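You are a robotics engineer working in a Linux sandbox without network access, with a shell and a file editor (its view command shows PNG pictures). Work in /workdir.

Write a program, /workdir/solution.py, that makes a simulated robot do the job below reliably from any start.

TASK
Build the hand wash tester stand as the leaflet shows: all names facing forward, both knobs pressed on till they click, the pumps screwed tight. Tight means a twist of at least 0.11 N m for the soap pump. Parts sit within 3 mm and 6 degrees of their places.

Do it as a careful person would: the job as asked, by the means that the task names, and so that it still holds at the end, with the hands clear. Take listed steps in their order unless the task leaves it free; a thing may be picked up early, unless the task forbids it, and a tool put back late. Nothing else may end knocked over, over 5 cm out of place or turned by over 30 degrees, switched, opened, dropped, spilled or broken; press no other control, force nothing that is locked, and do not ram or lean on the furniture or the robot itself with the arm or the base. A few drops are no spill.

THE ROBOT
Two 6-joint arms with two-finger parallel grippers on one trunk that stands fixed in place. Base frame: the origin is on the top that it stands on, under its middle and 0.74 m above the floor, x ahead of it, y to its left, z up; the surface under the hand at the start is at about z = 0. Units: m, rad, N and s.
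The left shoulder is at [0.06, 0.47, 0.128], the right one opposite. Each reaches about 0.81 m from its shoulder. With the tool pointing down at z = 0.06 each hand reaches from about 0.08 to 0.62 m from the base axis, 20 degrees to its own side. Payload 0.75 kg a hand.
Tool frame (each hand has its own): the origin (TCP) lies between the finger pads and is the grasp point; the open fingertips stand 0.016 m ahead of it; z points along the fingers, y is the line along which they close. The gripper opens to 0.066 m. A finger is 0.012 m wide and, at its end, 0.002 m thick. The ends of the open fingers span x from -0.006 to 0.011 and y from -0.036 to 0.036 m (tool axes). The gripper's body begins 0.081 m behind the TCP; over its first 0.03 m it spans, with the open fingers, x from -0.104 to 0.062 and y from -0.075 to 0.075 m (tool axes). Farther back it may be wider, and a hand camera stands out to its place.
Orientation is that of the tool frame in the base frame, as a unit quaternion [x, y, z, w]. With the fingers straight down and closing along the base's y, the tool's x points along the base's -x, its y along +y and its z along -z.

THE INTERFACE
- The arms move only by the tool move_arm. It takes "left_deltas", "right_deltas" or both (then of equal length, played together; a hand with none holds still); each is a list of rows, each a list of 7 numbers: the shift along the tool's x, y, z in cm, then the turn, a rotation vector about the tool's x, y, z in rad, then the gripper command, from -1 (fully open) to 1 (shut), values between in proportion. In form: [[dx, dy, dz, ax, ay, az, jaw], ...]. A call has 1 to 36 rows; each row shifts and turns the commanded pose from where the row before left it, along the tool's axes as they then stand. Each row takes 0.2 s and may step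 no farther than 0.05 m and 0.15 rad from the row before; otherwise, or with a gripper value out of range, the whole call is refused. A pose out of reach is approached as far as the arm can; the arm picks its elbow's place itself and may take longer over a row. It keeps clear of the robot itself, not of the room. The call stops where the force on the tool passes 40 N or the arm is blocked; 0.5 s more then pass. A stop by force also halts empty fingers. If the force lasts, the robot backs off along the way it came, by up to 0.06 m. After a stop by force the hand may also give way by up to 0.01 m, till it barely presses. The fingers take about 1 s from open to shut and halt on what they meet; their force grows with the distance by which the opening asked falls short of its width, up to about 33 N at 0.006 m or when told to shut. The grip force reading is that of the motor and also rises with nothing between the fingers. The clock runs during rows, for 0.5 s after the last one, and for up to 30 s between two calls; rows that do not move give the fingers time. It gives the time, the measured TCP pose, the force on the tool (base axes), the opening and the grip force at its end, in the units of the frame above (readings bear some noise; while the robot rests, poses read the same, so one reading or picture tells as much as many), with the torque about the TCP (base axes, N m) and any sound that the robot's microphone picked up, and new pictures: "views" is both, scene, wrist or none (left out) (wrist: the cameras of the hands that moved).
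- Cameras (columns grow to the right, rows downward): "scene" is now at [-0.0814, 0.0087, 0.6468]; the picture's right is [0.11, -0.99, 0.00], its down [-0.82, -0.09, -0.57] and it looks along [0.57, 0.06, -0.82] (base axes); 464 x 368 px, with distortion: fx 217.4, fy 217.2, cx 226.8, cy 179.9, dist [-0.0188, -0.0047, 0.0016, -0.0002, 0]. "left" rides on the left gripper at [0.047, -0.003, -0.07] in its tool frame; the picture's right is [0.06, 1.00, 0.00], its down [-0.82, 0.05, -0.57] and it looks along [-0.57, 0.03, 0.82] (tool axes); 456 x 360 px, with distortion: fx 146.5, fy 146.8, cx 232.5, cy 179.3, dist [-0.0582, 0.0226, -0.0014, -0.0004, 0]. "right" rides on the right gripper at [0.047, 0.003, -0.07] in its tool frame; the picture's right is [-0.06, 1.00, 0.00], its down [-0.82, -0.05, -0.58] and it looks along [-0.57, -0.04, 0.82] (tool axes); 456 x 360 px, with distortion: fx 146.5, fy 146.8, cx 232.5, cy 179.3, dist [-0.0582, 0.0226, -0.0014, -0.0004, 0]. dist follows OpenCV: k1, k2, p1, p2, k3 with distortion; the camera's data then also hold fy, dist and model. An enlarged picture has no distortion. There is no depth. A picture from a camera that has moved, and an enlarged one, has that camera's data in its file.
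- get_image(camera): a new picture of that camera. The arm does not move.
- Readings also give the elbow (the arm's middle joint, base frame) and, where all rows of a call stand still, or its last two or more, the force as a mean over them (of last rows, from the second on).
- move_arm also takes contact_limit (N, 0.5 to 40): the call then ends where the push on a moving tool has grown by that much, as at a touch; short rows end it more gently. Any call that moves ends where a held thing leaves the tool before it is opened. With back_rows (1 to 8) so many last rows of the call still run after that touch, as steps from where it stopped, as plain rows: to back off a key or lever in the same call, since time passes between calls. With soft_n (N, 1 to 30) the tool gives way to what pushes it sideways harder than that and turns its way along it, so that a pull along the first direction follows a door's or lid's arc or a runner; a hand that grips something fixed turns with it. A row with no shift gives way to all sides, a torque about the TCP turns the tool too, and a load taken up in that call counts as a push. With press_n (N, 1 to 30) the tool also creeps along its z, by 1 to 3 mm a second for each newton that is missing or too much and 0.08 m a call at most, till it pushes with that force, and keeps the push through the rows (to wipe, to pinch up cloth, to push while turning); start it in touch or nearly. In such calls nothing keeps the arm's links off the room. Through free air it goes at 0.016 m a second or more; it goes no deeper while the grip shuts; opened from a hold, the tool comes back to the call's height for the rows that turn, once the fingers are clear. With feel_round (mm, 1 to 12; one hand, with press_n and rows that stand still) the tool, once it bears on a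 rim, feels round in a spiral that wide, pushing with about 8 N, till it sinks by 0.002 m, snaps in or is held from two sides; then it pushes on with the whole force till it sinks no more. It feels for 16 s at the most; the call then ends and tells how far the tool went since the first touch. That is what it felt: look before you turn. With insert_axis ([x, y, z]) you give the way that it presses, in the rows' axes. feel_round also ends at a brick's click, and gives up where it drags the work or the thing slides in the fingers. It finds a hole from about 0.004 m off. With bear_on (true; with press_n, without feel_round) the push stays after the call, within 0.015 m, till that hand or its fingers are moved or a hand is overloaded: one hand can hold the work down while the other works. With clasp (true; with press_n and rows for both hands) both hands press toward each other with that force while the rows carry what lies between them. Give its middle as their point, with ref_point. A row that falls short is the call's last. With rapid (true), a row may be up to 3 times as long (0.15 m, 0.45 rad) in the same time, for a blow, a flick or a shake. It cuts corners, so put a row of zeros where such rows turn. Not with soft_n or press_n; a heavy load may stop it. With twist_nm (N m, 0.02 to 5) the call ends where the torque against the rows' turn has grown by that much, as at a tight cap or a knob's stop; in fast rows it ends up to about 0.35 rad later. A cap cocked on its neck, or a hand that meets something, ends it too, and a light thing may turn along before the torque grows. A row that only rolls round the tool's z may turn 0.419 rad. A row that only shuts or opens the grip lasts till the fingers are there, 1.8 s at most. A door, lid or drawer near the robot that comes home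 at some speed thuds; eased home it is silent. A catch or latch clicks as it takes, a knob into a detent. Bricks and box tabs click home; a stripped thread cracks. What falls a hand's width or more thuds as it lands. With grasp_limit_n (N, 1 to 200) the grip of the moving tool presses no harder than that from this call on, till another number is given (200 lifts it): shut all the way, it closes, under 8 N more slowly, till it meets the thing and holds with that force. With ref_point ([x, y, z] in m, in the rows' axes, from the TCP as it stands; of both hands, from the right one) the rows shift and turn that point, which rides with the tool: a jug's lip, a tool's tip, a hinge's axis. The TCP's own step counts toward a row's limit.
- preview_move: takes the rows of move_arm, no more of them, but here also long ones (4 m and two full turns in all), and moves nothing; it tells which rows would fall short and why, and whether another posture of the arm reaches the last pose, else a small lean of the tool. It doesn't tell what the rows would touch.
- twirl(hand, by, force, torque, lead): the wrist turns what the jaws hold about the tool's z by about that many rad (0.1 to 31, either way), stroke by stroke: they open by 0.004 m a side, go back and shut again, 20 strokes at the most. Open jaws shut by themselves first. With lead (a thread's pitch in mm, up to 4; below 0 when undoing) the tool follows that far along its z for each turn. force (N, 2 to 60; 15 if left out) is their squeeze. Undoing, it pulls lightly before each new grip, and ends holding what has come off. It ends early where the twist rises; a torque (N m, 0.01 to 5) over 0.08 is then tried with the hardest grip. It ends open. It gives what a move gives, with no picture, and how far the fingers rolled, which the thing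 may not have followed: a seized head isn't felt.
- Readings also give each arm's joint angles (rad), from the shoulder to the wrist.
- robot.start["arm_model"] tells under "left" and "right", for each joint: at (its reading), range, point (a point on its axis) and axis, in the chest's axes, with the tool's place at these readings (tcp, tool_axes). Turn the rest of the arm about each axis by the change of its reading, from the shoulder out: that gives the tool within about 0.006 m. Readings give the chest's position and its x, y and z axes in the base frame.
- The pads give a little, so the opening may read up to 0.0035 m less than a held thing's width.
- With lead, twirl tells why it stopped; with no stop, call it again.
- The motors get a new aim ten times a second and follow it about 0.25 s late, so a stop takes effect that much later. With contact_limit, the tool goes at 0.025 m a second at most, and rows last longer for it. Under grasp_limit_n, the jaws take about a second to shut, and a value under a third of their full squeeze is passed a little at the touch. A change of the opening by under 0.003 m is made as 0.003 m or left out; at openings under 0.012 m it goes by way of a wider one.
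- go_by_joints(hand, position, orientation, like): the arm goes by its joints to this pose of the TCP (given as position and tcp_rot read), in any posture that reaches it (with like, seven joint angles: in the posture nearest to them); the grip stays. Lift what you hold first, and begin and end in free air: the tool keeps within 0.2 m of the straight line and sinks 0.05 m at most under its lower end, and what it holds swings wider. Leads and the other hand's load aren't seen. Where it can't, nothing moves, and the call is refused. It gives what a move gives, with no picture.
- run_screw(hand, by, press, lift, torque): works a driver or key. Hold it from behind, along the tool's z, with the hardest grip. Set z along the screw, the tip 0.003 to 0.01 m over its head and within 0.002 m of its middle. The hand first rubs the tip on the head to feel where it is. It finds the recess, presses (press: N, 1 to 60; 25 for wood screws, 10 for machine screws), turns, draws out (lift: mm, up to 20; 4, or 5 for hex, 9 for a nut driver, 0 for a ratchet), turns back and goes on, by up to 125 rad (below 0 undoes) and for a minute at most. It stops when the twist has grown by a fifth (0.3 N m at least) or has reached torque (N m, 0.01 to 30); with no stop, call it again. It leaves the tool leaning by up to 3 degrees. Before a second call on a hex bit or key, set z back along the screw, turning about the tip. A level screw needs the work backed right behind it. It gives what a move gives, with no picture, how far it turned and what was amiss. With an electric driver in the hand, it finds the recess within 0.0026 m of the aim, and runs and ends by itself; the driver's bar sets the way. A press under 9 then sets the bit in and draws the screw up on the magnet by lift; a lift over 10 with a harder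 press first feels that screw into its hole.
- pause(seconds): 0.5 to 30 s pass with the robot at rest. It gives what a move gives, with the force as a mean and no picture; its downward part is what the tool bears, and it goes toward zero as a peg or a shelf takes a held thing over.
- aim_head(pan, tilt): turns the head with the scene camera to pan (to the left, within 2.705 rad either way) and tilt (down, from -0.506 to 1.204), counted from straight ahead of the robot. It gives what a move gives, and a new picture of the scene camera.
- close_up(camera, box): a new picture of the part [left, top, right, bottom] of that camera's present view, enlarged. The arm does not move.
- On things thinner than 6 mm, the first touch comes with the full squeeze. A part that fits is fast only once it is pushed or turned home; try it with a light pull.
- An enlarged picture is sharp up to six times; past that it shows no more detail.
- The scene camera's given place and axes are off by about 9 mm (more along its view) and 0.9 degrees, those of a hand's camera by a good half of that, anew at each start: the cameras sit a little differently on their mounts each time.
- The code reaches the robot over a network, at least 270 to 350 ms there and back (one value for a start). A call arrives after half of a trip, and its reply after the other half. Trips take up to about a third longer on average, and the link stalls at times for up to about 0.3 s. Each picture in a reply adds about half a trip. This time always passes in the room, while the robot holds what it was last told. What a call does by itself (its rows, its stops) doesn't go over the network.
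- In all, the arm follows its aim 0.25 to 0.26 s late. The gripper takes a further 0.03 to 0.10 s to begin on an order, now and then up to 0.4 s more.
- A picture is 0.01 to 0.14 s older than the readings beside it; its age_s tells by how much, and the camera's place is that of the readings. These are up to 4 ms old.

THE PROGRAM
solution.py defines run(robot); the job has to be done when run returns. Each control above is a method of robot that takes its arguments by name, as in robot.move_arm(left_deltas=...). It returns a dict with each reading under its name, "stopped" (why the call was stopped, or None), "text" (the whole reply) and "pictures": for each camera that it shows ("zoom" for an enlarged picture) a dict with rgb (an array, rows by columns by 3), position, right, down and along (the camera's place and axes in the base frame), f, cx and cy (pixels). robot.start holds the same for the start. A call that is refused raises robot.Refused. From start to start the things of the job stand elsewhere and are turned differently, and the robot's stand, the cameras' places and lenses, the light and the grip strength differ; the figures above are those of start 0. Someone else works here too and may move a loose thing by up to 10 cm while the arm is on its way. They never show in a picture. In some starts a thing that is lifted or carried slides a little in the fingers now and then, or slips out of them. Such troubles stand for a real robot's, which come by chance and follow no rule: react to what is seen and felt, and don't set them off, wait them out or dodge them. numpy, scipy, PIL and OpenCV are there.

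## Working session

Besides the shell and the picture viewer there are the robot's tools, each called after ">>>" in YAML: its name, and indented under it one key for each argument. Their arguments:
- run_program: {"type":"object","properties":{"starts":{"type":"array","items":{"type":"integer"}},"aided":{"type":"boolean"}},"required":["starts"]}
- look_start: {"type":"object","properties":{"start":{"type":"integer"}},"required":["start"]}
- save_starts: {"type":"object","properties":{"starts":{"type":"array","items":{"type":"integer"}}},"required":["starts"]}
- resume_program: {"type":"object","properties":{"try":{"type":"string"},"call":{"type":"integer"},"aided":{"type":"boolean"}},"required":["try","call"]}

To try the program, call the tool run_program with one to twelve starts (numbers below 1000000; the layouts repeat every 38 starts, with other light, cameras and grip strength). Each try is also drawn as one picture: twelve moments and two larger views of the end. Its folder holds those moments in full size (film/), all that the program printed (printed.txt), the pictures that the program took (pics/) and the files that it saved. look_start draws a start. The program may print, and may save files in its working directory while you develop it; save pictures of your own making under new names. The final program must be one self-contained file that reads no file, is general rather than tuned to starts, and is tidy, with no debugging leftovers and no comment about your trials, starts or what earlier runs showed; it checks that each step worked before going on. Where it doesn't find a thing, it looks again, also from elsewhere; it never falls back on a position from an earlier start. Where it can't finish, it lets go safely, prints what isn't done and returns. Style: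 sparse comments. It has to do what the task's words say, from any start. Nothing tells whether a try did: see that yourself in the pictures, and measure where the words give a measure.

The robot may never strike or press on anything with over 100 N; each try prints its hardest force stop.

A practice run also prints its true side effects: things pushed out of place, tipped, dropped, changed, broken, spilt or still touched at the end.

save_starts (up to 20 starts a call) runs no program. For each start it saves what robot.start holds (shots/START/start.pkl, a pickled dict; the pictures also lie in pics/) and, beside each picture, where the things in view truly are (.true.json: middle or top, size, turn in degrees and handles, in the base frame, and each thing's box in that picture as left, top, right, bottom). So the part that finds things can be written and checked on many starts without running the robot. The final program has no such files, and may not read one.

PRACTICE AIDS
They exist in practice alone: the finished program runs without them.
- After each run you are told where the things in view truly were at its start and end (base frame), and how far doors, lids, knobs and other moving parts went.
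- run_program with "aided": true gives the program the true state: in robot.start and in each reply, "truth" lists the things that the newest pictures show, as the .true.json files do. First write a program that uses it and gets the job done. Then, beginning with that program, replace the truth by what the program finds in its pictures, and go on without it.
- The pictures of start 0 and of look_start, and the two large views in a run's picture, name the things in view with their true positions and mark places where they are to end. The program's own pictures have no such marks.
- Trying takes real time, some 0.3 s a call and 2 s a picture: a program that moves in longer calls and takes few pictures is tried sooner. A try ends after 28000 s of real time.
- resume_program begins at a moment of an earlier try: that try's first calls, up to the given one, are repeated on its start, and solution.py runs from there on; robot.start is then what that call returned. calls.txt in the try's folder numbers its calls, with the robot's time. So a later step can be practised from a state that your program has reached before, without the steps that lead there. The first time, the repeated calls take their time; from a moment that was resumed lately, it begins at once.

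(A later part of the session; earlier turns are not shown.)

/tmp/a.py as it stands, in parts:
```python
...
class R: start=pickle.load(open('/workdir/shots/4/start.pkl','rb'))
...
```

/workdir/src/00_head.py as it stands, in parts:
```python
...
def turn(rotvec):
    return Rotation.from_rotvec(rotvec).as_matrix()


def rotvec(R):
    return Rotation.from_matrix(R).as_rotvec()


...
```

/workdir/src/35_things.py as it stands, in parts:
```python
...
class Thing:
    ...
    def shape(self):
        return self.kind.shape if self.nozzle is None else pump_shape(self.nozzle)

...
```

```bash
cd /workdir && cat src/40_room.py src/50_calibration.py
```

```text
# ---------------------------------------------------------------- keeping clear

WALL_Y, WALL_X, CRUISE = 0.572, 0.745, 0.12
FIXTURES = [
    Shape(9).drum(52, 0, 45).solids[0],
    block((-0.03, -0.03, 0), (0.03, 0.03, 0.8)),
    block((-0.16, -0.07, 0.55), (0.03, 0.07, 0.8)),
    *[Shape(9).drum(105, 0, 80, at=(60, y)).solids[0] for y in (-470, 470)],
    block((0.17, -1.0, 0), (0.52, -0.462, 0.05)),
    block((0.5, -1.0, 0), (0.75, -0.6, 0.3)),
]
UNSEEN = [block((0, -0.45, 0), (0.7, 0.5, 0.11)),
          Solid([(x, y, z) for y in (-0.3, 0.33) for x, z in ((0.49, 0), (0.64, 0.28), (0.75, 0.28), (0.75, 0))])]
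TABLE = np.array([(0.02, -0.47), (0.68, 0.52)])


def clearance(balls, obstacles, cap=0.05, floor=True):
    """The least gap, for each set of balls, to the table, the walls and the obstacles."""
    centres, radii = balls[..., :3], balls[..., 3]
    gaps = np.minimum(WALL_Y - centres[..., 1], WALL_X - centres[..., 0])
    gaps = np.minimum((np.minimum(gaps, centres[..., 2] + 0.003) if floor else gaps) - radii, cap)
    for solid, pose in obstacles:
        corners = carry(pose, solid.corners)
        low, high = corners.min(0), corners.max(0)
        near = centres[..., 2] < high[2] + radii + cap
        for axis in (0, 1):
            near &= np.abs(centres[..., axis] - (low[axis] + high[axis]) / 2) < (high[axis] - low[axis]) / 2 + radii + cap
        if near.any():
            gaps[near] = np.minimum(gaps[near], solid.gap(carry(inv(pose), centres[near])) - radii[near])
    return gaps.min(-1)


def ramp(arm, a, b, pace=1.0):
    """Evenly spaced joint angles from a to b, one for each row of a move."""
    probe = arm.tool(np.linspace(a, b, 9))
    length = norm(np.diff(probe[:, :3, 3], axis=0), axis=1).max() * 8
    angle = norm(rotvec((inv(probe[:-1]) @ probe[1:])[:, :3, :3]), axis=1).max() * 8
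    n = int(max(length / 0.04, angle / 0.135, np.abs(b - a).max() / 0.18) / pace) + 1
    return np.linspace(a, b, n + 1)[1:]


class Room:
    """The robot, the things on its table, and free ways between them."""

    def __init__(self, robot):
        self.link = Link(robot)
        self.head = Camera(self.link, "scene")
        self.arms = [Arm(self.link, "left"), Arm(self.link, "right")]
        self.things, self.unseen = make_things(), UNSEEN
        self.base, self.picture = self.things[0], None

    def all(self, kind):
        return [thing for thing in self.things if thing.kind is kind]

    def other(self, arm):
        return self.arms[arm is self.arms[0]]

    def follow_base(self):
        for thing in self.things:
            if thing.placed and self.base.pose is not None:
                thing.pose = self.base.pose @ thing.seat

    def screens(self, *ignored):
        return [(solid, thing.pose) for thing in self.things if thing.pose is not None and thing not in ignored
                for solid in thing.shape.solids]

    def obstacles(self, *ignored):
        return [(solid, np.eye(4)) for solid in FIXTURES + self.unseen] + self.screens(*ignored)

    @staticmethod
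    def moving_balls(arm, path):
        balls = arm.balls(path, max(arm.opening, arm.jaw))
        if arm.held:
            balls = np.concatenate([balls, place_balls(arm.tool(path) @ arm.grasp, arm.held.kind.balls)], -2)
        return balls

    def transit_gap(self, arm, path):
        balls, other = self.moving_balls(arm, path), self.other(arm)
        theirs = other.balls(other.q, other.opening)[::2]
        apart = norm(balls[:, ::2, None, :3] - theirs[:, :3], axis=-1) - balls[:, ::2, None, 3] - theirs[:, 3]
        return np.minimum(clearance(balls, self.obstacles(arm.held)), apart.min((1, 2)) - 0.02)

    def route(self, arm, goal, margin):
        start = arm.q
        ends = np.minimum(self.transit_gap(arm, np.array([start, goal])) - 0.003, margin)

        def free(a, b):
            path = ramp(arm, a, b, 0.35)
            along = [np.abs(path - end).max(1) for end in (start, goal)]
            needed = np.minimum(np.minimum(ends[0] + 0.04 * along[0], ends[1] + 0.04 * along[1]), margin)
            return np.all(self.transit_gap(arm, path) >= needed)

        def raised(q):
            lifts = [shift(h * Z + back * unit(arm.shoulder - arm.tool(q)[:3, 3]) * [1, 1, 0])
                     for h, back in ((0.04, 0), (0.08, 0.01), (0.13, 0.04), (0.18, 0.08))]
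            ups = arm.solve(np.array(lifts) @ arm.tool(q))
            return [up for up in ups if arm.leeway(up) > 0 and np.abs(up - q).max() < 1.5 and free(q, up)]

        def detour(q):
            height = self.moving_balls(arm, q)[:, 2].min()
            return height + 3 * far * max(CRUISE - height, 0)

        far = norm((arm.tool(start) - arm.tool(goal))[:2, 3]) > 0.06
        firsts, lasts = [start] + raised(start), [goal] + raised(goal)
        for first, last in sorted(itertools.product(firsts, lasts), key=lambda pair: sum(map(detour, pair))):
            if free(first, last):
                return [first, last, goal]
        rng = np.random.default_rng(0)
        for width in np.linspace(0.1, 0.8, 250):
            first, last = firsts[rng.integers(len(firsts))], lasts[rng.integers(len(lasts))]
            via = first + (last - first) * rng.uniform(0, 1, 6) + rng.normal(0, width, 6) * [0.5, 0.5, 0.7, 1, 1, 1]
            if arm.leeway(via) > 0 and free(first, via) and free(via, last):
                return [first, via, last, goal]
        raise Failed(f"no free way for the {arm.name} arm")

    def travel(self, arm, pose, margin=0.02):
        stops = [arm.q] + self.route(arm, arm.solve(pose), margin)
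        path = np.vstack([ramp(arm, a, b) for a, b in zip(stops, stops[1:]) if (a != b).any()] + stops[-1:])[:-1]
        if len(path) > 2:
            path = np.vstack([path[:-1], path[-1] + np.outer([0.4, 0.1, 0], path[-2] - path[-1])])
        arm.follow(path)

    def park(self, *arms):
        for arm in arms or self.arms:
            pose = shift((0.36, 0.43 * arm.side, 0.29)) @ spin(Y, np.pi)
            if np.abs(arm.q - arm.solve(pose)).max() > 0.15:
                self.travel(arm, pose)


# ---------------------------------------------------------------- calibration

def whitener(covariance, floor):
    return np.linalg.cholesky(inv(covariance + np.diag(np.repeat(floor, 3) ** 2))).T


def finger_sights(view, opening, mount):
    view.fingers = []
    return [Sight(view, shape, "black", Guess(shift(side * opening / 2 * Y)), mount) for side, shape in FINGERS.items()]


def find_mount(arm, views):
    """Where the camera sits on the hand, from the open fingers in its pictures."""
    mount = Guess(arm.nominal_mount, (6, 6, 6, 0.5, 0.5, 0.5))
    sights = [sight for view in views for sight in finger_sights(view, arm.opening, mount)]
    best, width = np.zeros((1, 6)), 1.2
    rng = np.random.default_rng(0)
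    for blur in (6, 4, 2.5, 1.5):
        tries = best[rng.integers(len(best), size=500)] + rng.normal(0, width, (500, 6)) * [1, 1, 1, 0, 0, 0]
        score = sum(s.contrast(s.varied(s.points, mount, tries), blur) for s in sights[:6] if s.choose())
        best, width = tries[np.argsort(-score)[:6]], width * 0.4
        mount.u = best[0]
    fit(sights)
    return mount


def viewpoints(target, distances, count, tilt=1.1, seed=0):
    """Random tool poses whose camera has the target in clear view, beside the fingers."""
    rng = np.random.default_rng(seed)
    lean, roll = rng.uniform(-np.pi, np.pi, (2, count))
    poses = spin(Z, lean) @ spin(Y, np.pi - rng.uniform(0, tilt, count)) @ spin(Z, roll)
    ahead = np.outer(rng.uniform(*distances, count), unit(np.array([-0.12, 0, 1]))) + [0.047, 0, -0.07]
    return shift(target) @ poses @ shift(-ahead)


def calibration_poses(room, arm, target, count):
    poses = viewpoints(target, (0.22, 0.42), 4000)
    q = arm.solve(poses)
    q = q[(arm.leeway(q) > 0.2) & (poses[:, 2, 3] > 0.19) & (np.abs(q[:, 3]) < 1.6)]
    q = q[room.transit_gap(arm, q) > 0.04]
    chosen = [arm.q]
    for _ in range(count):
        apart = norm((q[:, None] - np.array(chosen)) * [2, 2, 1.5, 1, 1.5, 0.5], axis=2).min(1)
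        chosen.append(q[np.argmax(apart)])
    return arm.tool(np.array(sorted(chosen[1:], key=lambda q: q[3] + q[5])))


def adjust(room, base, records, mounts):
    """Solves for the joints' zeros, the cameras' places and the base's pose. Returns each record's misfit."""
    per_arm = np.concatenate([np.array([1, 1, 1, 3, 3, 5]) * DEG, np.repeat([6 * MM, 0.5 * DEG], 3)])
    spread = np.concatenate([per_arm, per_arm, np.array([6, 6, 10]) * MM, np.full(3, 0.7 * DEG),
                             np.array([20, 20, 0.2]) * MM, np.array([0.05, 0.05, 3]) * DEG])
    start = base.pose

    def apply(u):
        x = (u * spread).reshape(-1, 6)
        for arm, zero, twist in zip(room.arms, x[0:4:2], x[1:4:2]):
            arm.zero, arm.mount = zero, nudge(arm.nominal_mount, twist, arm.nominal_mount[:3, 3])
        room.head.error = nudge(np.eye(4), x[4], np.zeros(3))
        base.pose = nudge(start, x[5], start[:3, 3])

    def misfits(u):
        apply(u)
        rows = [weight @ offset(seen.pose, then @ inv(base.pose) @ camera.locate(view).pose, seen.pivot)
                for camera, view, then, seen, weight in records]
        rows += [whitener(seen.covariance, (0.4 * MM, 0.1 * DEG)) @ offset(seen.pose, arm.mount, seen.pivot)
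                 for arm, seen in mounts.items()]
        return np.concatenate(rows + [u])

    result = least_squares(misfits, least_squares(misfits, np.zeros(36), max_nfev=6).x, loss="soft_l1", f_scale=2, max_nfev=12)
    return norm(misfits(result.x)[:6 * len(records)].reshape(-1, 6), axis=1)


def base_record(room, base, camera, view, spread):
    """Measures a camera's pose against the base."""
    rough = Guess(view.pose, spread)
    sight = Sight(view, base.shape, "wood", Guess(base.pose), rough, room.screens(base))
    sight.seek(rough, 6, 3000)
    fit([sight], (5, 3))
    sight.camera = seen = Guess(rough.pose, (30, 30, 30, 10, 10, 10), base.pose[:3, 3])
    fit([sight])
    if sight.share < 0.75 or sight.count < 80:
        return []
    return [(camera, view, base.pose, seen, whitener(0.2 * seen.covariance, (0.25 * MM, 0.08 * DEG)))]


def calibrate(room, base):
    """Looks at the base from many sides and fits the arms' errors. False if the pictures don't agree."""
    corners = carry(base.pose, base.shape.corners)
    records, mounts = base_record(room, base, room.head, room.head.shoot(corners), (3, 3, 3, 0.2, 0.2, 0.2)), {}
    for arm in room.arms:
        views, nominal = [], []
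        for pose in calibration_poses(room, arm, base.pose[:3, 3], 9):
            room.travel(arm, pose, 0.035)
            views.append(arm.shoot())
            nominal.append(offset(arm.nominal_mount, inv(arm.read_pose()) @ views[-1].given, np.zeros(3)))
        room.park(arm)
        arm.nominal_mount = nudge(arm.nominal_mount, np.mean(nominal, 0), np.zeros(3))
        mounts[arm] = find_mount(arm, views)
        arm.mount = mounts[arm].pose
        for view in views:
            records += base_record(room, base, arm, arm.locate(view), (10, 10, 10, 3, 3, 4))
    good = [record for record, misfit in zip(records, adjust(room, base, records, mounts)) if misfit < 7]
    if min(sum(record[0] is arm for record in good) for arm in room.arms) < 7:
        return False
    misfit = adjust(room, base, good, mounts)
    note("calibrated", len(records), misfit.round(1), [(a.zero / DEG, offset(a.nominal_mount, a.mount, a.mount[:3, 3]) / U6) for a in room.arms])
    return True
```

```bash
cd /workdir && cat src/60_search.py
```

```text
# ---------------------------------------------------------------- finding things

def table_grid(step):
    axes = [np.linspace(low, high, 2 * int((high - low) / step) + 3)[1::2] for low, high in TABLE.T]
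    return np.array([(x, y, 0) for x in axes[0] for y in axes[1]])


def sweep(view, thing, rest, centre, radius):
    """For each turn of a thing that rests near `centre`, its best (score, pose) by its outline."""
    kind, eye = thing.kind, view.pose[:3, 3]
    cell, level = kind.grain / 2 * MM, carry(rest, kind.middle)[2]

    def flat(points):
        xy = eye + (points - eye) * (level - eye[2]) / np.minimum(points[:, 2:] - eye[2], -0.05) - centre
        return (xy[:, 0] + 1j * xy[:, 1]) / cell

    def channels(z, polar=1.0, plain=1.0):
        doubled = z * z / (np.abs(z) + 1e-9)
        return np.stack([polar * z.real, polar * z.imag, plain * doubled.real, plain * doubled.imag], -1).astype(np.float32)

    sides = kind.sides if abs(rest[2, 2]) > 0.9 else 1
    reach = norm(carry(rest, kind.shape.corners)[:, :2], axis=1).max()
    yaws = circle(int(2 * np.pi * reach / cell / 4 / sides) + 1) / sides if sides else np.zeros(1)
    outlines = []
    for pose in shift(centre) @ spin(Z, yaws) @ rest:
        index, points, out, outline = kind.shape.seen_from(carry(inv(pose), eye))
        at, ahead, outside = (flat(carry(pose, (points + MM * d)[outline])) for d in (0, kind.shape.along[index], out))
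        normal = 1j * (ahead - at) / (np.abs(ahead - at) + 1e-9)
        outlines.append((pose, at, normal * np.sign((normal.conj() * (outside - at)).real)))
    half, slack = int(max(np.abs(at).max() for _, at, _ in outlines)) + 2, int(radius / cell) + 1
    x, y = np.mgrid[-half - slack:half + slack + 1, -half - slack:half + slack + 1] * cell
    uv = view.project(centre + np.stack([x, y, 0 * x + level], -1))
    image = sample(view.tone(thing.tone), uv)
    fall = -ndimage.gaussian_filter(image, 1.3, (1, 0)) - 1j * ndimage.gaussian_filter(image, 1.3, (0, 1))
    plain = (1 + REVERSED.get(thing.tone, -1)) / 2
    field = channels(fall / (np.abs(fall) + 0.06 - 0.04 * plain) * view.inside(uv), 1 - plain, plain)
    found = []
    for pose, at, normal in outlines:
        template = np.zeros((2 * half + 1, 2 * half + 1, 4), np.float32)
        np.add.at(template, (np.rint(at.real).astype(int) + half, np.rint(at.imag).astype(int) + half), channels(normal))
        _, score, _, (j, i) = cv2.minMaxLoc(cv2.matchTemplate(field, template, cv2.TM_CCORR))
        found.append((score / len(at), shift(cell * np.array([i - slack, j - slack, 0])) @ pose))
    return found


def candidates(room, views, thing):
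    """Where the thing might be: (score, pose, rest, view)."""
    kind, holder, known = thing.kind, room.all(HOLDER)[0], views[0].maps
    if (kind, thing.tone) not in known:
        places, found = [], known.setdefault((kind, thing.tone), [])
        for rest in kind.rests:
            height = np.ptp(carry(rest, kind.shape.points)[:, 2])
            radius = np.clip(1.6 * kind.grain * MM * views[0].pose[2, 3] / height, 0.025, 0.1)
            places += [(rest, centre, radius) for centre in table_grid(2 * radius)]
        if kind is PUMP and holder.pose is not None:
            places.append((shift(HOLDER_TOP * MM * Z), holder.middle * [1, 1, 0], 0.055))
        spread = np.random.default_rng(0).uniform(-1.1, 1.1, (1, 1500, 3)) * [1, 1, 0]
        for rest, centre, radius in places:
            patch = centre + carry(rest, kind.middle) + spread * radius
            left = np.ones(patch.shape[:2], bool)
            for view in sorted(views, key=lambda view: -view.inside(view.project(patch), 10).sum()):
                uv = view.project(patch)
                likely = left & view.inside(uv) & ((sample(view.tone(thing.tone), uv) > 0.5) | (thing.tone in REVERSED))
                left &= ~view.inside(uv, 10)
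                if likely.any() and between(centre - view.pose[:3, 3], -Z) < 1.05:
                    found += [(score + 0.08 * (rest is kind.rests[0]), pose, rest, view)
                              for score, pose in sweep(view, thing, rest, centre, radius) if score > 0.17]
    return known[kind, thing.tone]


def lumps(kind, pose):
    """Points well inside a thing."""
    return carry(pose, np.vstack([(s.centre + s.corners[::len(s.corners) // 8]) / 2 for s in kind.shape.solids]))


def sight_of(room, thing, view, slack):
    """Fits a resting thing that may be `slack` mm off. The sight's `quality` tells how well it fits."""
    kind, pose = thing.kind, thing.settled()
    middle = carry(pose, kind.middle)
    turning = slack * MM / kind.radius / DEG * bool(kind.sides or abs(pose[2, 2]) < 0.9)
    tipping = (5, 5) if thing.crooked else (4 if kind is PUMP else 0.4, 0.4)
    guess = Guess(pose, (slack, slack, 1 + 0.3 * tipping[0], *tipping, turning), middle, levelled(pose)[:3, :3])
    sight = Sight(view, thing.shape, thing.tone, guess, screens=room.screens(thing, *room.all(BAR_REST)))
    sight.seek(guess, kind.grain, 800)
    fit([sight])
    sight.quality = sight.share * min(sight.cover / 0.5, sight.count / 20, 1)
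    inner = lumps(kind, np.eye(4))[:8]
    inner = inner[sight.shows(inner)]
    if thing.tone not in REVERSED:
        sight.quality *= min(np.sum(sample(sight.tone, sight.pixels(inner)[None])) / len(inner) / 0.4, 1) if len(inner) else 0
    return sight


def read_name(thing, sight):
    """Adds to the evidence on which face bears the name: print is rough, a blank face is smooth."""
    half, y, low, high = thing.kind.name_zone
    z, x = np.mgrid[low:high:0.5, -half:half:0.5]
    for k, face in enumerate(thing.kind.faces):
        points = carry(face, np.stack([x, 0 * x + y, z], -1) * MM)
        pose, uv = sight.thing.pose @ face, sight.pixels(points)
        facing = -unit(sight.camera.pose[:3, 3] - carry(sight.thing.pose, points.mean((0, 1)))) @ pose[:3, 1]
        sharpness = abs(np.linalg.det([uv[0, 2] - uv[0, 0], uv[2, 0] - uv[0, 0]])) / norm(uv[2, 0] - uv[0, 0])
        if facing > 0.25 and sharpness > 0.6 and sight.shows(points[::3, ::3].reshape(-1, 3)).all():
            shade = sample(sight.view.rgb.mean(2), uv)
            strokes = ndimage.gaussian_filter(shade, (2.5, 1)) - ndimage.gaussian_filter(shade, (2.5, 3.5))
            rough = np.percentile(np.abs(strokes), 80) / shade.mean() + 1e-6
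            LOG.append(("face", thing.name, pose, facing, sharpness, rough, shade))  # note(
            thing.evidence[k] += np.clip(2 * np.log(rough / 0.034), -1, 1.5) * min(2.5 * facing * sharpness, 2)


def find_nozzle(thing, sight):
    scores = {}
    for angle in circle(36):
        trial = Sight(sight.view, pump_shape(angle), "white", sight.thing, sight.camera, sight.screens)
        if carry(sight.thing.pose, trial.shape.solids[-1].corners)[:, 2].min() > -0.004 and trial.choose():
            scores[angle] = (trial.contrast(trial.uv[None], max(0.8 * np.median(trial.scale), 0.8))[0] - 0.3) * trial.outline.sum()
    thing.nozzle = max(scores, key=scores.get, default=None)


def measure(room, thing, view, slack=3, needed=0.55):
    """Updates a thing from a view, if it is about where it was."""
    sight = sight_of(room, thing, view, slack)
    note("measure", thing.name, sight.quality, sight.cover, offset(thing.pose, sight.thing.pose, thing.middle) / U6, show=[sight])
    if sight.quality < needed:
        return False
    thing.pose = sight.thing.pose
    if thing.kind.name_zone:
        read_name(thing, sight)
    if thing.kind is PUMP:
        find_nozzle(thing, sight)
    return True


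def spot(room, thing, camera, views):
    """Finds a thing in views from where the camera now is, and confirms it in a close-up."""
    kind, others = thing.kind, room.screens(thing, *room.all(BAR_REST))
    solids = others + [(solid, np.eye(4)) for solid in FIXTURES]
    options = sorted(candidates(room, views, thing), key=lambda option: -option[0])
    tried, fits = [], []
    for score, pose, rest, view in options:
        inner = lumps(kind, pose)
        if len(tried) >= 8 or any(norm(inner[:, None] - t, axis=2).min(1).max() < 0.3 * kind.radius and
                                  (kind is not BASE or norm(inner[0] - t[0]) < 0.05) for t in tried):
            continue
        if (any(solid.gap(carry(inv(at), inner[:8])).min() < 0 for solid, at in solids)
                or hidden(inner, view.pose[:3, 3], others).mean() > 0.7):
            continue
        tried.append(inner)
        trial = Thing(kind, thing.tone)
        trial.pose, trial.rest, trial.crooked = pose, rest, kind is PUMP and rest[2, 2] > 0.9
        sight = sight_of(room, trial, view, kind.grain)
        trial.pose = sight.thing.pose
        fits.append((sight.quality + score, sight.quality, trial))
    note("spot", thing.name, [(round(float(a - b), 2), round(float(b), 2)) for a, b, _ in fits])
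    for _, quality, trial in sorted(fits, key=lambda f: -f[0])[:2]:
        thing.pose, thing.rest, thing.crooked, thing.nozzle = trial.pose, trial.rest, trial.crooked, None
        thing.evidence = -10.0 * ((trial.pose @ kind.faces)[:, 2, 2] < -0.5)
        if quality > 0.45 and measure(room, thing, camera.shoot(thing.corners), 2, 0.62):
            return True
    thing.pose = None
    return False


def survey(room, things):
    """Looks for things all over the table with the scene camera."""
    room.park()
    xs, ys = ((0.02, 0.3), (0.28, 0.68)), ((-0.48, -0.14), (-0.17, 0.17), (0.14, 0.52))
    views = [room.head.shoot(np.array(list(itertools.product(x, y, (0, 0.05)))), 0) for x in xs for y in ys]
    for thing in things:
        spot(room, thing, room.head, views)
    LOG.append(("survey", views))  # note(


def best_viewpoint(room, target, distances, worth, seed=0):
    """The arm and the free pose from which its camera sees the target, by the worth of the camera's place."""
    poses, options = viewpoints(target, distances, 1500, seed=seed), []
    for arm in room.arms:
        q, eyes = arm.solve(poses), (poses @ arm.mount)[:, :3, 3]
        merit = np.where((arm.leeway(q) > 0.05) & (poses[:, 2, 3] > 0.1), worth(eyes), -9)
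        merit -= 0.04 * np.abs(q - arm.q).max(1) + 0.2 * np.maximum(np.abs(q[:, 3]) - 1.2, 0)
        best = np.argsort(-merit)[:120]
        best = best[(merit[best] > -5) & (room.transit_gap(arm, q[best]) > 0.03)]
        options += [(merit[k], arm, poses[k]) for k in best[:1]]
    if not options:
        raise Failed("no hand can get a view of that place")
    return max(options, key=lambda option: option[0])[1:]


def visit(room, arm, pose):
    room.park(room.other(arm))
    room.travel(arm, pose)


def explore(room, things, looks):
    """Searches with the hands' cameras, first where the scene camera can't see."""
    points = table_grid(0.02) + 0.01 * Z
    points = points[clearance(np.append(points, 0 * points[:, :1], 1)[:, None], room.obstacles(), floor=False) > 0.008]
    need = 0.03 + hidden(points, room.head.eye()[:3, 3], room.screens())
    need *= np.min([norm(points - arm.shoulder, axis=1) for arm in room.arms], 0) < 0.68
    close = norm(points[:, None] - points, axis=2) < 0.09
    for look in range(looks):
        missing = [thing for thing in things if thing.pose is None]
        if not missing:
            return
        zone = close[np.argmax(close @ need)]
        target = np.average(points[zone], 0, need[zone] + 1e-9)
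        try:
            arm, pose = best_viewpoint(room, target, (0.25, 0.33), lambda eyes: unit(eyes - target)[:, 2], look)
            visit(room, arm, pose)
            view = arm.shoot(points[zone], 25)
            for thing in missing:
                spot(room, thing, arm, [view])
            need[view.inside(view.project(points), 20) & ~hidden(points, view.pose[:3, 3], room.screens())] *= 0.1
        except Failed as failure:
            print(failure)
        need[zone] *= 0.4


def find_front(room, thing):
    """Looks at the faces that may bear the name."""
    for look in range(3):
        if thing.front_known:
            return
        faces = (thing.pose @ thing.kind.faces)[thing.evidence > thing.evidence.max() - 1]
        half, y, low, _ = np.array(thing.kind.name_zone) * MM

        def worth(eyes):
            clear = [~np.any([hidden(carry(face, [x, y, low]), eyes, room.screens(thing)) for x in (-half, half)], 0)
                     * np.clip(-4 * unit(eyes - carry(face, [0, y, low])) @ face[:3, 1] - 1.2, 0, 1) for face in faces]
            return np.minimum(np.sum(clear, 0), len(faces) - 1)

        arm, pose = best_viewpoint(room, thing.middle, (0.17, 0.4), worth, look)
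        visit(room, arm, pose)
        if not measure(room, thing, arm.shoot(thing.corners)):
            raise Lost(thing)


def find_base(room):
    """Finds the leaflet and the base with the scene camera alone."""
    leaflet = room.all(LEAFLET)[0]
    view = room.head.shoot()
    guess = Guess(shift(0.52 * X), (15, 50, 0, 0, 0, 3))
    sight = Sight(view, LEAFLET.shape, "white", guess)
    sight.reversed = -1
    sight.seek(guess, LEAFLET.grain, 3000)
    fit([sight], (8, 5))
    note("leaflet", sight.share, guess.pose[:3, 3] * 1000, show=[sight])
    leaflet.pose = guess.pose
    return spot(room, room.base, room.head, [view])


def refresh(room, wanted):
    """Checks that the loose things are where they were, and looks for the ones that aren't."""
    room.park()
    before, room.picture = room.picture, room.head.shoot()
    loose = [thing for thing in room.things if not thing.placed and thing.kind not in (LEAFLET, BAR_REST)]
    for thing in loose if before else ():
        if thing.pose is None or hidden(thing.corners, room.head.eye()[:3, 3], room.screens(thing)).mean() > 0.6:
            continue
        uv = room.picture.project(thing.corners)
        patch = np.stack(np.meshgrid(*np.linspace(uv.min(0) - 2, uv.max(0) + 2, 30).T), -1)
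        alike = np.corrcoef([sample(view.rgb, patch).ravel() for view in (before, room.picture)])[0, 1]
        if not alike > 0.9 and not measure(room, thing, room.head.shoot(thing.corners), 5, 0.5):
            thing.pose = None
    missing = [thing for thing in loose if thing.pose is None]
    if any(not thing.sought or thing in wanted for thing in missing):
        survey(room, missing)
        room.unseen = []
        explore(room, missing, 4)
    for thing in loose:
        thing.sought = thing.pose is None
    room.follow_base()
```

```bash
cd /workdir && cat src/70_plan.py src/80_handling.py exp/debug.py exp/e7.py; cat /tmp/a.py; cat tools/dev.py tools/found.py tools/fits.py tools/mont.py
```

```text
# ---------------------------------------------------------------- choosing grasps

SLACK = 0.014


def way_out(kind, pose):
    """The lift that frees a thing from where it rests."""
    return pose[:3, 2] * kind.hover if pose[2, 2] > 0.9 else 0.04 * Z


def usable_grasps(thing):
    """The grasps in which the hand touches the thing with its pads alone."""
    kind, usable = thing.kind, []
    for width in set(kind.widths[kind.widths < OPEN]):
        picks = np.flatnonzero(kind.widths == width)
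        hands = inv(kind.grasps[picks]) @ shift(np.outer([0, -0.01, -0.025], Z))[:, None]
        gaps = clearance(place_balls(hands, hand_balls(width + 0.004)), [(s, np.eye(4)) for s in thing.shape.solids], floor=False)
        usable += list(picks[gaps.min(0) > 0])
    return np.array(usable, int)


def merits(room, arm, thing, poses, picks):
    """How good each grasp is for taking or leaving the thing at each pose; -inf where it can't be done."""
    kind = thing.kind
    tools = poses[:, None] @ inv(kind.grasps[picks])
    merit = np.full(tools.shape[:2], -np.inf)
    level = np.abs(tools[..., 2, 1]) < (0.5 if thing.crooked and kind.sides else 0.2)
    for width in set(kind.widths[picks]):
        chosen = level & (tools[..., 2, 2] < -0.1) & (kind.widths[picks] == width)
        if not chosen.any():
            continue
        _, first, copies = np.unique(tools[chosen].round(4).reshape(-1, 16) + 0.0, True, True, axis=0)
        tool, lift = tools[chosen][first], way_out(kind, poses[0])
        q = arm.solve(np.array([tool @ shift(-f * kind.standoff * Z) for f in (0, 0.25, 0.55, 1)]
                               + [shift(f * lift) @ tool for f in (0.5, 1)]))
        leeway = np.minimum(arm.leeway(q).min(0), 0.9 - np.abs(q - q[0]).max((0, 2)))
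        gap = np.full(len(tool), -1.0)
        if (leeway > 0.06).any():
            balls = arm.balls(q[:, leeway > 0.06], width + SLACK) * [1, 1, 1, 1.15]
            gap[leeway > 0.06] = clearance(balls, room.obstacles(thing), 0.012).min(0)
        worth = (np.log(np.maximum(gap, 1e-4) / 0.012) + 0.5 * np.log(np.clip(leeway, 1e-3, 0.35) / 0.35)
                 - 0.7 * between(tool[:, :3, 2], -Z) ** 2 - 3 * np.abs(tool[:, 2, 1]) - 0.1 * np.abs(q[0, :, 3])
                 - 0.3 * (tool @ arm.mount)[:, 2, 2] - 0.5 * (width < 0.015))
        merit[chosen] = np.where(gap > 0.001, worth, -np.inf)[copies.ravel()]
    return merit


def best_carry(room, thing, takes, poses):
    """For each pose the best way to bring the thing there: (merit, arm, grasp's number)."""
    best = [(-np.inf, None, None)] * len(poses)
    for arm, (picks, taking) in takes.items():
        if len(picks):
            total = merits(room, arm, thing, poses, picks) + taking
            best = [max(old, (row.max(), arm, picks[row.argmax()]), key=lambda way: way[0]) for old, row in zip(best, total)]
    return best


def feasible(room, thing, poses):
    """For each arm the grasps that work at any of the poses, and their merits."""
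    picks, ways = usable_grasps(thing), {}
    for arm in room.arms:
        merit = merits(room, arm, thing, poses, picks).max(0)
        ways[arm] = picks[merit > -np.inf], merit[merit > -np.inf]
    return ways


def free_spots(room, thing):
    """Places to set a thing down, those first that both arms reach well."""
    points, radius = table_grid(0.02), thing.kind.radius
    balls = np.append(points + 0.02 * Z, np.full((len(points), 1), 0.7 * radius if thing.kind is BOTTLE else radius), 1)
    gaps = clearance(balls[:, None], room.obstacles(thing), floor=False)
    reach = np.max([norm(points - arm.shoulder, axis=1) for arm in room.arms], 0)
    spots = []
    for k in np.argsort(np.maximum(reach, 0.55) - 3 * gaps):
        if gaps[k] > 0.015 and points[k, 0] > 0.09 and all(norm(points[k] - other) > 0.05 for other in spots):
            spots.append(points[k])
    return spots[:14]


def staging_poses(thing, spot, rest):
    poses = shift(spot) @ spin(Z, circle(12)) @ rest
    return poses if carry(rest, thing.shape.corners)[:, 2].min() > -0.004 else poses[:0]


def plan_detour(room, thing, takes, goals):
    """Where to set a thing down so that it can be taken anew and brought to its place: (arm, grasp, pose)."""
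    kind, wants, options = thing.kind, feasible(room, thing, goals), []
    rests = [rest for rest in kind.rests if rest[2, 3] < 0.01 or rest[2, 2] < 0.9]
    rests = [kind.resting(rest @ face) for rest in rests[:1 if kind is PUMP else 2] for face in kind.faces]
    rests = list({tuple(rest[2].round(3)): rest for rest in rests}.values())
    for spot in free_spots(room, thing):
        for rest in rests:
            poses = staging_poses(thing, spot, rest)
            there = best_carry(room, thing, takes, poses) if len(poses) else []
            if any(arm for _, arm, _ in there):
                upright = rest[2, :3] @ goals[0, 2, :3]
                options += [(merit + max(onward[0], -30) + 2 * upright, arm, pick, pose) for (merit, arm, pick), onward, pose
                            in zip(there, best_carry(room, thing, wants, poses), poses) if arm]
        if sum(option[0] > -6 for option in options) > 8:
            break
    if not options:
        raise Failed(f"no hand can take the {thing.name}")
    note("detour", max(o[0] for o in options), len(options))
    return max(options, key=lambda option: option[0])[1:]


# ---------------------------------------------------------------- taking and placing

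def take(room, arm, thing, pick):
    kind, grasp, width = thing.kind, thing.kind.grasps[pick], thing.kind.widths[pick]
    back = shift(-kind.standoff * Z)
    arm.jaw = OPEN
    visit(room, arm, thing.pose @ inv(grasp) @ back)
    if not measure(room, thing, arm.shoot(thing.corners, 25), 6, 0.5):
        raise Lost(thing)
    if pick not in usable_grasps(thing) or merits(room, arm, thing, thing.pose[None], np.array([pick])).max() == -np.inf:
        raise Failed(f"the {thing.name} needs another grasp")
    tool = thing.pose @ inv(grasp)
    near = tool @ shift(-0.008 * Z)
    arm.jaw = width + SLACK
    arm.glide(tool @ shift(-0.85 * kind.standoff * Z), near, step=0.008, dwell=2)
    arm.learn(near)
    arm.glide(tool, start=near, step=0.003)
    note("at grasp", offset(tool, arm.pose, tool[:3, 3]) / U6)
    arm.grip(0)
    note("gripped", thing.name, arm.opening * 1000, arm.reading("gripper_force"))
    if not -0.005 < arm.opening - width < 0.003:
        let_go(room, arm, width + SLACK, kind.standoff)
        raise Failed(f"the fingers missed the {thing.name}")
    slid = carry(inv(arm.pose) @ thing.pose, kind.hold) - carry(grasp, kind.hold)
    arm.held, arm.grasp = thing, shift(slid * [1, 0, 1]) @ grasp
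    lift, thing.pose, thing.placed = way_out(kind, thing.pose), None, False
    arm.glide(shift(lift) @ tool, step=0.008)


def let_go(room, arm, opening, distance):
    thing, arm.held = arm.held, None
    if thing:
        thing.pose = arm.pose @ arm.grasp
    arm.grip(opening)
    arm.glide(arm.pose @ shift(-distance * Z), step=0.01)
    arm.jaw = OPEN


def check_hold(arm):
    if arm.opening < arm.held.kind.widths.min() - 0.006:
        thing, arm.held = arm.held, None
        raise Failed(f"the {thing.name} slipped out of the fingers")


def see_base(room, view, screens=()):
    """Updates the base's pose to what this view shows."""
    base = room.base
    guess = Guess(levelled(base.pose), (3, 3, 1.5, 0.5, 0.5, 1), view.tool[:3, 3] * [1, 1, 0.5])
    sight = Sight(view, base.shape, "wood", guess, screens=room.screens(base) + list(screens))
    sight.seek(guess, 3, 500)
    fit([sight])
    note("base", sight.share, sight.count, offset(base.pose, guess.pose, guess.pivot) / U6, np.sqrt(np.diag(guess.covariance)) / U6, show=[sight])
    if sight.outline.sum() > 25:
        if sight.share < 0.5:
            raise Failed("the base isn't where it was")
        base.pose = guess.pose
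        room.follow_base()


def see_held(room, arm, view):
    """Updates how the held thing sits in the fingers."""
    check_hold(arm)
    thing, fits = arm.held, []
    pose = view.tool @ arm.grasp
    for loose in (1, 3):
        guess = Guess(pose, (1.5 * loose, 0.5, 1.5 * loose, 1, 2.5 * loose, 1), carry(pose, thing.kind.hold), view.tool[:3, :3])
        fits.append(Sight(view, thing.shape, thing.tone, guess, screens=room.screens()))
        fits[-1].seek(guess, 1.5 * loose, 600)
        fit(fits[-1:], (2, 1.2, 0.8))
        if fits[-1].share > 0.75:
            break
    sight = max(fits, key=lambda s: s.share + 0.08 * (s is fits[0]))
    note("held", thing.name, [round(float(s.share), 2) for s in fits], sight.count, offset(arm.grasp, inv(view.tool) @ sight.thing.pose, carry(arm.grasp, thing.kind.hold)) / U6, show=[sight])
    if sight.share > 0.4:
        arm.grasp = inv(view.tool) @ sight.thing.pose
    return [(solid, view.tool @ arm.grasp) for solid in thing.shape.solids]


def line_up(room, arm, seat):
    """Brings the held thing to just above its seat, judging by the hand's camera. Returns the tool's pose when seated."""
    kind = arm.held.kind
    foot = kind.shape.solids[0].corners * [1, 1, 0]
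    above = shift((kind.entry + 0.003) * Z)
    for look in range(7):
        view = arm.shoot()
        see_base(room, view, see_held(room, arm, view))
        goal = room.base.pose @ seat
        miss = norm((carry(inv(goal) @ view.tool @ arm.grasp, foot) - foot)[:, :2], axis=1).max()
        note("miss", miss * 1000)
        if look and miss < (0.5 + 0.15 * look) * MM:
            return
        if not look:
            top = goal @ shift(0.012 * Z) @ above @ inv(arm.grasp)
            arm.glide(goal @ shift(0.95 * kind.hover * Z) @ inv(arm.grasp), top, step=0.006, dwell=2)
            arm.learn(top)
        arm.arrive(goal @ above @ inv(arm.grasp))
    raise Failed(f"the {arm.held.name} won't line up")


def height_over(room, arm, seat):
    return (inv(room.base.pose @ seat) @ arm.pose @ arm.grasp)[2, 3]


def insert(room, arm, seat):
    thing, kind = arm.held, arm.held.kind

    def tool_at(height):
        return room.base.pose @ seat @ shift(height * Z) @ inv(arm.grasp)

    visit(room, arm, tool_at(kind.hover))
    line_up(room, arm, seat)
    last = kind.entry + 0.003
    for height in np.linspace(last, -0.002, 5)[1:]:
        arm.glide(tool_at(height), start=tool_at(last), step=0.003)
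        last = height
        note("down", height * 1000, offset(tool_at(0), arm.pose, carry(room.base.pose @ seat, np.zeros(3))) / U6, arm.reading("contact_force"), arm.link.state.get("sound"))
    arm.follow([arm.q])
    let_go(room, arm, arm.opening + SLACK, kind.standoff)


def set_down(room, arm, pose):
    thing, kind = arm.held, arm.held.kind
    visit(room, arm, shift(0.035 * Z) @ pose @ inv(arm.grasp))
    see_held(room, arm, arm.shoot())
    near = shift(0.008 * Z) @ pose @ inv(arm.grasp)
    arm.glide(near, step=0.006, dwell=2)
    arm.learn(near)
    arm.glide(shift(-0.0095 * Z) @ near, start=near, step=0.003)
    let_go(room, arm, arm.opening + SLACK, kind.standoff)
    thing.pose, thing.rest, thing.crooked = pose, kind.resting(pose), False
    if not measure(room, thing, arm.shoot(thing.corners, 25), 5, 0.5):
        raise Lost(thing)


def free_seats(room, thing):
    """The poses on the base that the thing may end in."""
    kind = thing.kind
    if kind.sides:
        return thing.seat @ (kind.faces if kind is BAR else inv(kind.faces[[np.argmax(thing.evidence)]]))
    taken = [other.seat[0, 3] for other in room.all(kind) if other.placed]
    xs = [x for x in (POST_X if kind is KNOB else POCKET_X) if not np.isclose(x * MM, taken).any()]
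    return np.concatenate([seat(x, ROW_Y, BAR_Z + BAR_THICKNESS + 7 * (kind is PUMP)) @ spin(Z, circle(16)) for x in xs])


def bring(room, thing):
    """Moves a thing to its seat, or else to a place from where that can be done."""
    if thing.pose is None:
        raise Failed(f"the {thing.name} is nowhere to be seen")
    find_front(room, thing)
    seats = free_seats(room, thing)
    goals, takes = room.base.pose @ seats, feasible(room, thing, thing.pose[None])
    ways = [(merit + 15 * norm(goal[:3, 3] - thing.middle), merit, arm, pick, seat) for (merit, arm, pick), goal, seat
            in zip(best_carry(room, thing, takes, goals), goals, seats) if arm]
    if ways and thing.front_known:
        _, merit, arm, pick, seat = max(ways, key=lambda way: way[0])
        note("bring", thing.name, arm.name, merit, (thing.pose @ inv(thing.kind.grasps[pick]))[:3, 2], (room.base.pose @ seat @ inv(thing.kind.grasps[pick]))[:3, 2])
        take(room, arm, thing, pick)
        insert(room, arm, seat)
        thing.seat, thing.placed = seat, True
        room.follow_base()
    else:
        arm, pick, pose = plan_detour(room, thing, takes, goals)
        note("stage", thing.name, arm.name, pose[:3, 3])
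        take(room, arm, thing, pick)
        set_down(room, arm, pose)


import pickle, time, os
np.set_printoptions(precision=2,suppress=True,linewidth=220)
U6=np.array([MM]*3+[DEG]*3)
LOG=[]; _out=open('debug.txt','w'); _now=[0,0]; TRUTH={}; _n=[0]; _t0=time.time()
def note(*a,show=None):
    tag=''
    if show:
        _n[0]+=1; tag='#%d'%_n[0]; im=(np.clip(show[0].view.rgb/2,0,1)**0.7*255).astype(np.uint8)
        for si in show:
            if not len(getattr(si,'points',[])): continue
            uv=si.pixels(si.points); good=getattr(si,'good',[])
            if len(good)!=len(uv): good=np.ones(len(uv),bool)
            for p,g in zip(uv,good): cv2.circle(im,tuple(int(x) for x in np.clip(p*16,-1e5,1e5)),9,(0,255,0) if g else (255,0,0),-1,cv2.LINE_AA,4)
        cv2.putText(im,tag+' '+' '.join(x for x in a if isinstance(x,str)),(2,12),0,.45,(255,255,0))
        os.makedirs('fits',exist_ok=True); cv2.imwrite('fits/%03d.jpg'%_n[0],im[...,::-1],[1,93])
    print('[%d %.0fs]'%tuple(_now)+tag,*[round(float(x),3) if isinstance(x,(float,np.floating)) else x for x in a],file=_out,flush=True)
_call=Link.call
def _logged(self,name,**k):
    _now[0]+=1
    r=_call(self,name,**k); _now[1]=self.state['time_s']
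    if 'truth' in r: TRUTH['now']=r['truth']; TRUTH.setdefault('all',{}).update({(t['name'],*t['centre']):t for t in r['truth']})
    extra=[l for l in r['text'].split('\n') if not l.startswith(('left_','right_','chest','head pan','time_s','left joints allow','right joints allow')) and 'times; it has' not in l and l.strip()]
    if extra and name not in('get_image','go_by_joints','aim_head'): note('   >>',name,{a:b for a,b in k.items() if 'deltas' not in a},' | '.join(extra))
    return r
Link.call=_logged
def frozen(x):
    if isinstance(x,View): return dict(x.__dict__,rgb=x.rgb.astype(np.float16),fingers=[(s.corners,p) for s,p in x.fingers],maps={})
    return type(x)(frozen(y) for y in x) if isinstance(x,(list,tuple)) else x
def dump(room):
    pickle.dump(dict(log=frozen(LOG),truth=list(TRUTH.get('all',{}).values()),things=[(t.name,t.pose,t.evidence) for t in room.things]),open('log.pkl','wb'))
    note('real time',time.time()-_t0,'cpu',time.process_time())
_AK=('zero','mount','nominal_mount','aim','jaw','bias','grasp','wide')
def checkpoint(room):
    th=[{k:v for k,v in t.__dict__.items() if k!='kind'} for t in room.things]
    arms=[dict({k:frozen(getattr(a,k)) for k in _AK},held=room.things.index(a.held) if a.held else None) for a in room.arms]
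    pickle.dump((th,arms,room.head.error,frozen(room.head.wide)),open('cp_%d.pkl'%_now[0],'wb')); note('CHECKPOINT',_now[0])
def thawed(d):
    v=View.__new__(View); v.__dict__.update(d); v.rgb=v.rgb.astype(np.float32); v.fingers=[(Solid(c),p) for c,p in d['fingers']]; v.maps={}; return v
def restore(robot,run,call):
    th,arms,err,wide=pickle.load(open('/workdir/runs/%s/cp_%d.pkl'%(run,call),'rb'))
    class R: start=pickle.load(open('/workdir/shots/4/start.pkl','rb'))
    room=Room(R); room.link.robot=robot; room.link.state=robot.start; _now[0]=call
    room.link.call('pause',seconds=.5); room.unseen=[]
    for t,d in zip(room.things,th): t.__dict__.update(d)
    for a,d in zip(room.arms,arms): a.__dict__.update(d); a.wide=thawed(d['wide']); a.held=None if d['held'] is None else room.things[d['held']]
    room.head.error,room.head.wide=err,thawed(wide)
    return room
def run(robot):
    room=Room(robot)
    for a in room.arms: a.take_over()
    room.park()
    room.head.wide=View(room.link.call('aim_head',pan=0,tilt=1.0)['pictures']['scene'])
    assert find_base(room)
    room.base.pose=levelled(room.base.pose)
    print(calibrate(room,room.base))
    find_base(room)
    refresh(room,[]); room.all(BAR_REST)[0].pose=levelled(room.all(BAR)[0].pose)
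    for t in room.all(BOTTLE)[::-1]+room.all(TILE)[::-1]+room.all(BAR):
        for i in range(3):
            if t.placed: break
            refresh(room,[t]); checkpoint(room)
            try: bring(room,t)
            except Failed as f:
                note('FAILED',str(f)); print(f)
                if any(a.held for a in room.arms): raise
    refresh(room,[]); checkpoint(room); room.head.shoot(room.base.corners); dump(room)
exec(open('/workdir/tools/dev.py').read())
import os; os.chdir('/tmp/w'); exec(open('/workdir/exp/debug.py').read())
class R: start=pickle.load(open('/workdir/shots/4/start.pkl','rb'))
for st in (1,14):
  room=Room(R); room.unseen=[]
  for t,(n,p,ev) in zip(room.things,load(9,st)['things']): t.pose=p; t.evidence=ev
  for t in room.all(BOTTLE)[::-1]+room.all(TILE)[::-1]+room.all(BAR)+room.all(KNOB)+room.all(PUMP):
    t0=time.time(); seats=free_seats(room,t); goals=room.base.pose@seats; takes=feasible(room,t,t.pose[None]); B=best_carry(room,t,takes,goals)
    k=np.argmax([b[0]+15*norm(g[:3,3]-t.middle) for b,g in zip(B,goals)]); m,arm,pick=B[k]; tilt=lambda P:round(between((P@inv(t.kind.grasps[pick]))[:3,2],-Z)/DEG)
    if arm: print(t.name,arm.name,'%.1f'%m,tilt(t.pose),tilt(goals[k]),'%.1fs'%(time.time()-t0),end=' | ')
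    else: arm,pick,pose=plan_detour(room,t,takes,goals); print(t.name,'DETOUR',arm.name,pose[:3,3],'%.1fs'%(time.time()-t0),end=' | ')
    t.seat=seats[k]; t.placed=True; room.follow_base()
  print()
# loads src/*.py into this namespace, plus drawing helpers
import glob, pickle, sys, time
for _f in sorted(glob.glob('/workdir/src/*.py')): exec(compile(open(_f).read(),_f,'exec'))
sys.path.insert(0,'/workdir/tools')
from common import load, save, grid, tpose, gam, up, lg
np.set_printoptions(precision=2,suppress=True,linewidth=200)
U6=np.array([MM]*3+[DEG]*3)
def views(L,tag):
    out=[]
    for n,k,r in L:
        if k.get('tag')==tag:
            v=View(list(r['pictures'].values())[0]); v.k=k; v.truth=r.get('truth'); out.append(v)
    return out
def draw(sights,s=2,crop=False):
    im=up((np.clip(sights[0].view.rgb/2,0,1)**0.7*255).astype(np.uint8),s)
    for si in sights:
        if not hasattr(si,'points') or not len(si.points): continue
        uv=si.pixels(si.points); good=getattr(si,'good',np.ones(len(uv),bool))
        if len(good)!=len(uv): good=np.ones(len(uv),bool)
        for p,g in zip(uv,good): cv2.circle(im,tuple(int(x) for x in np.clip(((p+.5)*s-.5)*16,-1e5,1e5)),16,(0,255,0) if g else (255,0,0),-1,cv2.LINE_AA,4)
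    return im
def geometry_step(sights,make,p,lens=True):
    """one Gauss-Newton step on shape parameters (dict), poses marginalised"""
    keys=list(p); shapes=[make({**p,k:p[k]+0.02}) for k in keys]; s0=make(p)
    n=len(keys)+4; H=np.eye(n)*1e-2; b=np.zeros(n); rms=[]
    if not lens: H[-4:-1,-4:-1]*=1e9
    for s in sights:
        uv=s.pixels(s.points); m=s.misses(uv); J=[]
        eye=carry(inv(s.thing.pose),s.camera.pose[:3,3])
        if not len(m): continue
        d=unit(s.points-s0.points[s.index])
        for sh in shapes:
            P=s.points+sh.points[s.index]-s0.points[s.index]+d*(sh.radius-s0.radius)[s.index,None]
            J.append((s.misses(s.pixels(P))-m)/0.02)
        z=s.view.focal[0]/146.5
        J+= [s.normal[:,0]*z,s.normal[:,1]*z,np.sum((uv-s.view.centre)*s.normal,1)*0.01,s.outline*1.0]
        J=np.array(J); K=np.vstack([(s.misses(s.varied(s.points,g,g.u+1e-3*np.eye(6)))-m)/1e-3 for g in (s.thing,s.camera)])
        w=s.weight/(1+(m/np.maximum(0.7,0.3*s.scale))**2)**2*4
        A=(K*w)@K.T+np.eye(12)*0.2; C=(J*w)@K.T
        H+=(J*w)@J.T-C@inv(A)@C.T; b+=J@(w*m)-C@inv(A)@(K@(w*m)); rms.append(np.sqrt(np.sum(w*m*m)/w.sum()))
    d=-np.linalg.solve(H,b); sd=np.sqrt(np.diag(inv(H)))
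    print('rms %.3f'%np.mean(rms),' '.join('%s=%.2f(%.2f)'%(k,p[k]+d[i],sd[i]) for i,k in enumerate(keys)),'cx,cy,f%,bloom',d[-4:],sd[-4:])
    return {k:p[k]+d[i] for i,k in enumerate(keys)}
exec(open('/workdir/tools/dev.py').read())
for d in sorted(glob.glob('/workdir/runs/%03d_*'%int(sys.argv[1]))):
    try: L=pickle.load(open(d+'/log.pkl','rb'))
    except: print(d,'no log'); continue
    E=[]
    for t,(n,p,ev) in zip(make_things(),L['things']):
        if p is None or n=='leaflet': continue
        m=carry(p,t.kind.middle); c=[x for x in L['truth'] if x['name'].split()[-1]==n.split()[-1] and (t.tone not in COLOURS or t.tone in x['name'])]
        if not c: continue
        x=min(c,key=lambda x:norm(x['centre']-m)); F=p@t.kind.faces[np.argmax(ev)]
        E.append((n,(m-x['centre'])/MM,wrap(heading(F[:3,0])-x['yaw']*DEG)/DEG if t.kind.name_zone or n=='base' else 0))
    g=np.median([e[1] for e in E],0)
    print(d[14:],'gauge',g,open(d+'/printed.txt').read()[-200:].replace('\n',' '),[(n,(e-g).round(),round(y)) for n,e,y in E if norm(e-g)>(9 if n=='pump' else 3.5) or abs(y)>3],open(d+'/debug.txt').readlines()[-1].strip())
# fits.py run cols  start:n,n  start:n ...
import sys,cv2,numpy as np
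sys.path.insert(0,'/workdir/tools')
from common import grid,save
ims=[]
for a in sys.argv[3:]:
    s,ns=a.split(':')
    for n in ns.split(','): ims.append(cv2.imread('/workdir/runs/%03d_start%s/fits/%03d.jpg'%(int(sys.argv[1]),s,int(n)))[...,::-1])
save(grid(ims,int(sys.argv[2])))
import sys
from PIL import Image, ImageDraw
def mont(paths, out, cols=3, scale=1.0, label=True):
    ims=[Image.open(p).convert('RGB') for p in paths]
    ims=[i.resize((int(i.width*scale),int(i.height*scale)),Image.LANCZOS) if scale!=1 else i for i in ims]
    w=max(i.width for i in ims); h=max(i.height for i in ims)
    rows=(len(ims)+cols-1)//cols
    M=Image.new('RGB',(w*min(cols,len(ims)),h*rows))
    d=ImageDraw.Draw(M)
    for k,i in enumerate(ims):
        M.paste(i,((k%cols)*w,(k//cols)*h))
        if label: d.text(((k%cols)*w+2,(k//cols)*h+2),'/'.join(paths[k].split('/')[-3:]).replace('/pics',''),fill=(255,255,0))
    M.save(out)
if __name__=='__main__':
    out=sys.argv[1]; cols=int(sys.argv[2]); scale=float(sys.argv[3])
    mont(sys.argv[4:],out,cols,scale)
```

```bash
cd /workdir && python - <<'E'
import re
p='src/00_head.py'; s=open(p).read()
s=s.replace("    return Rotation.from_rotvec(rotvec).as_matrix()","    return Rotation.from_rotvec(np.reshape(rotvec, (-1, 3))).as_matrix().reshape(np.shape(rotvec) + (3,))")
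s=s.replace("    return Rotation.from_matrix(R).as_rotvec()","    return Rotation.from_matrix(R.reshape(-1, 3, 3)).as_rotvec().reshape(R.shape[:-1])")
open(p,'w').write(s)
E
mkdir -p /tmp/w; timeout 550 python /tmp/a.py
```

```text
purple bottle left -0.1 20 20 0.0s | green bottle DETOUR left [0.17 0.13 0.  ] 0.1s | yellow bottle left -1.0 20 20 0.0s | pink bottle left 0.5 0 0 0.0s | purple tile left -1.9 20 20 0.0s | green tile DETOUR left [0.18 0.13 0.  ] 0.7s | yellow tile DETOUR left [0.15 0.09 0.  ] 0.7s | pink tile DETOUR left [0.17 0.23 0.  ] 1.0s | Traceback (most recent call last):
  File "/tmp/a.py", line 11, in <module>
    else: arm,pick,pose=plan_detour(room,t,takes,goals); print(t.name,'DETOUR',arm.name,pose[:3,3],'%.1fs'%(time.time()-t0),end=' | ')
                        ~~~~~~~~~~~^^^^^^^^^^^^^^^^^^^^
  File "/workdir/src/70_plan.py", line 102, in plan_detour
    raise Failed(f"no hand can take the {thing.name}")
Failed: no hand can take the bar
```

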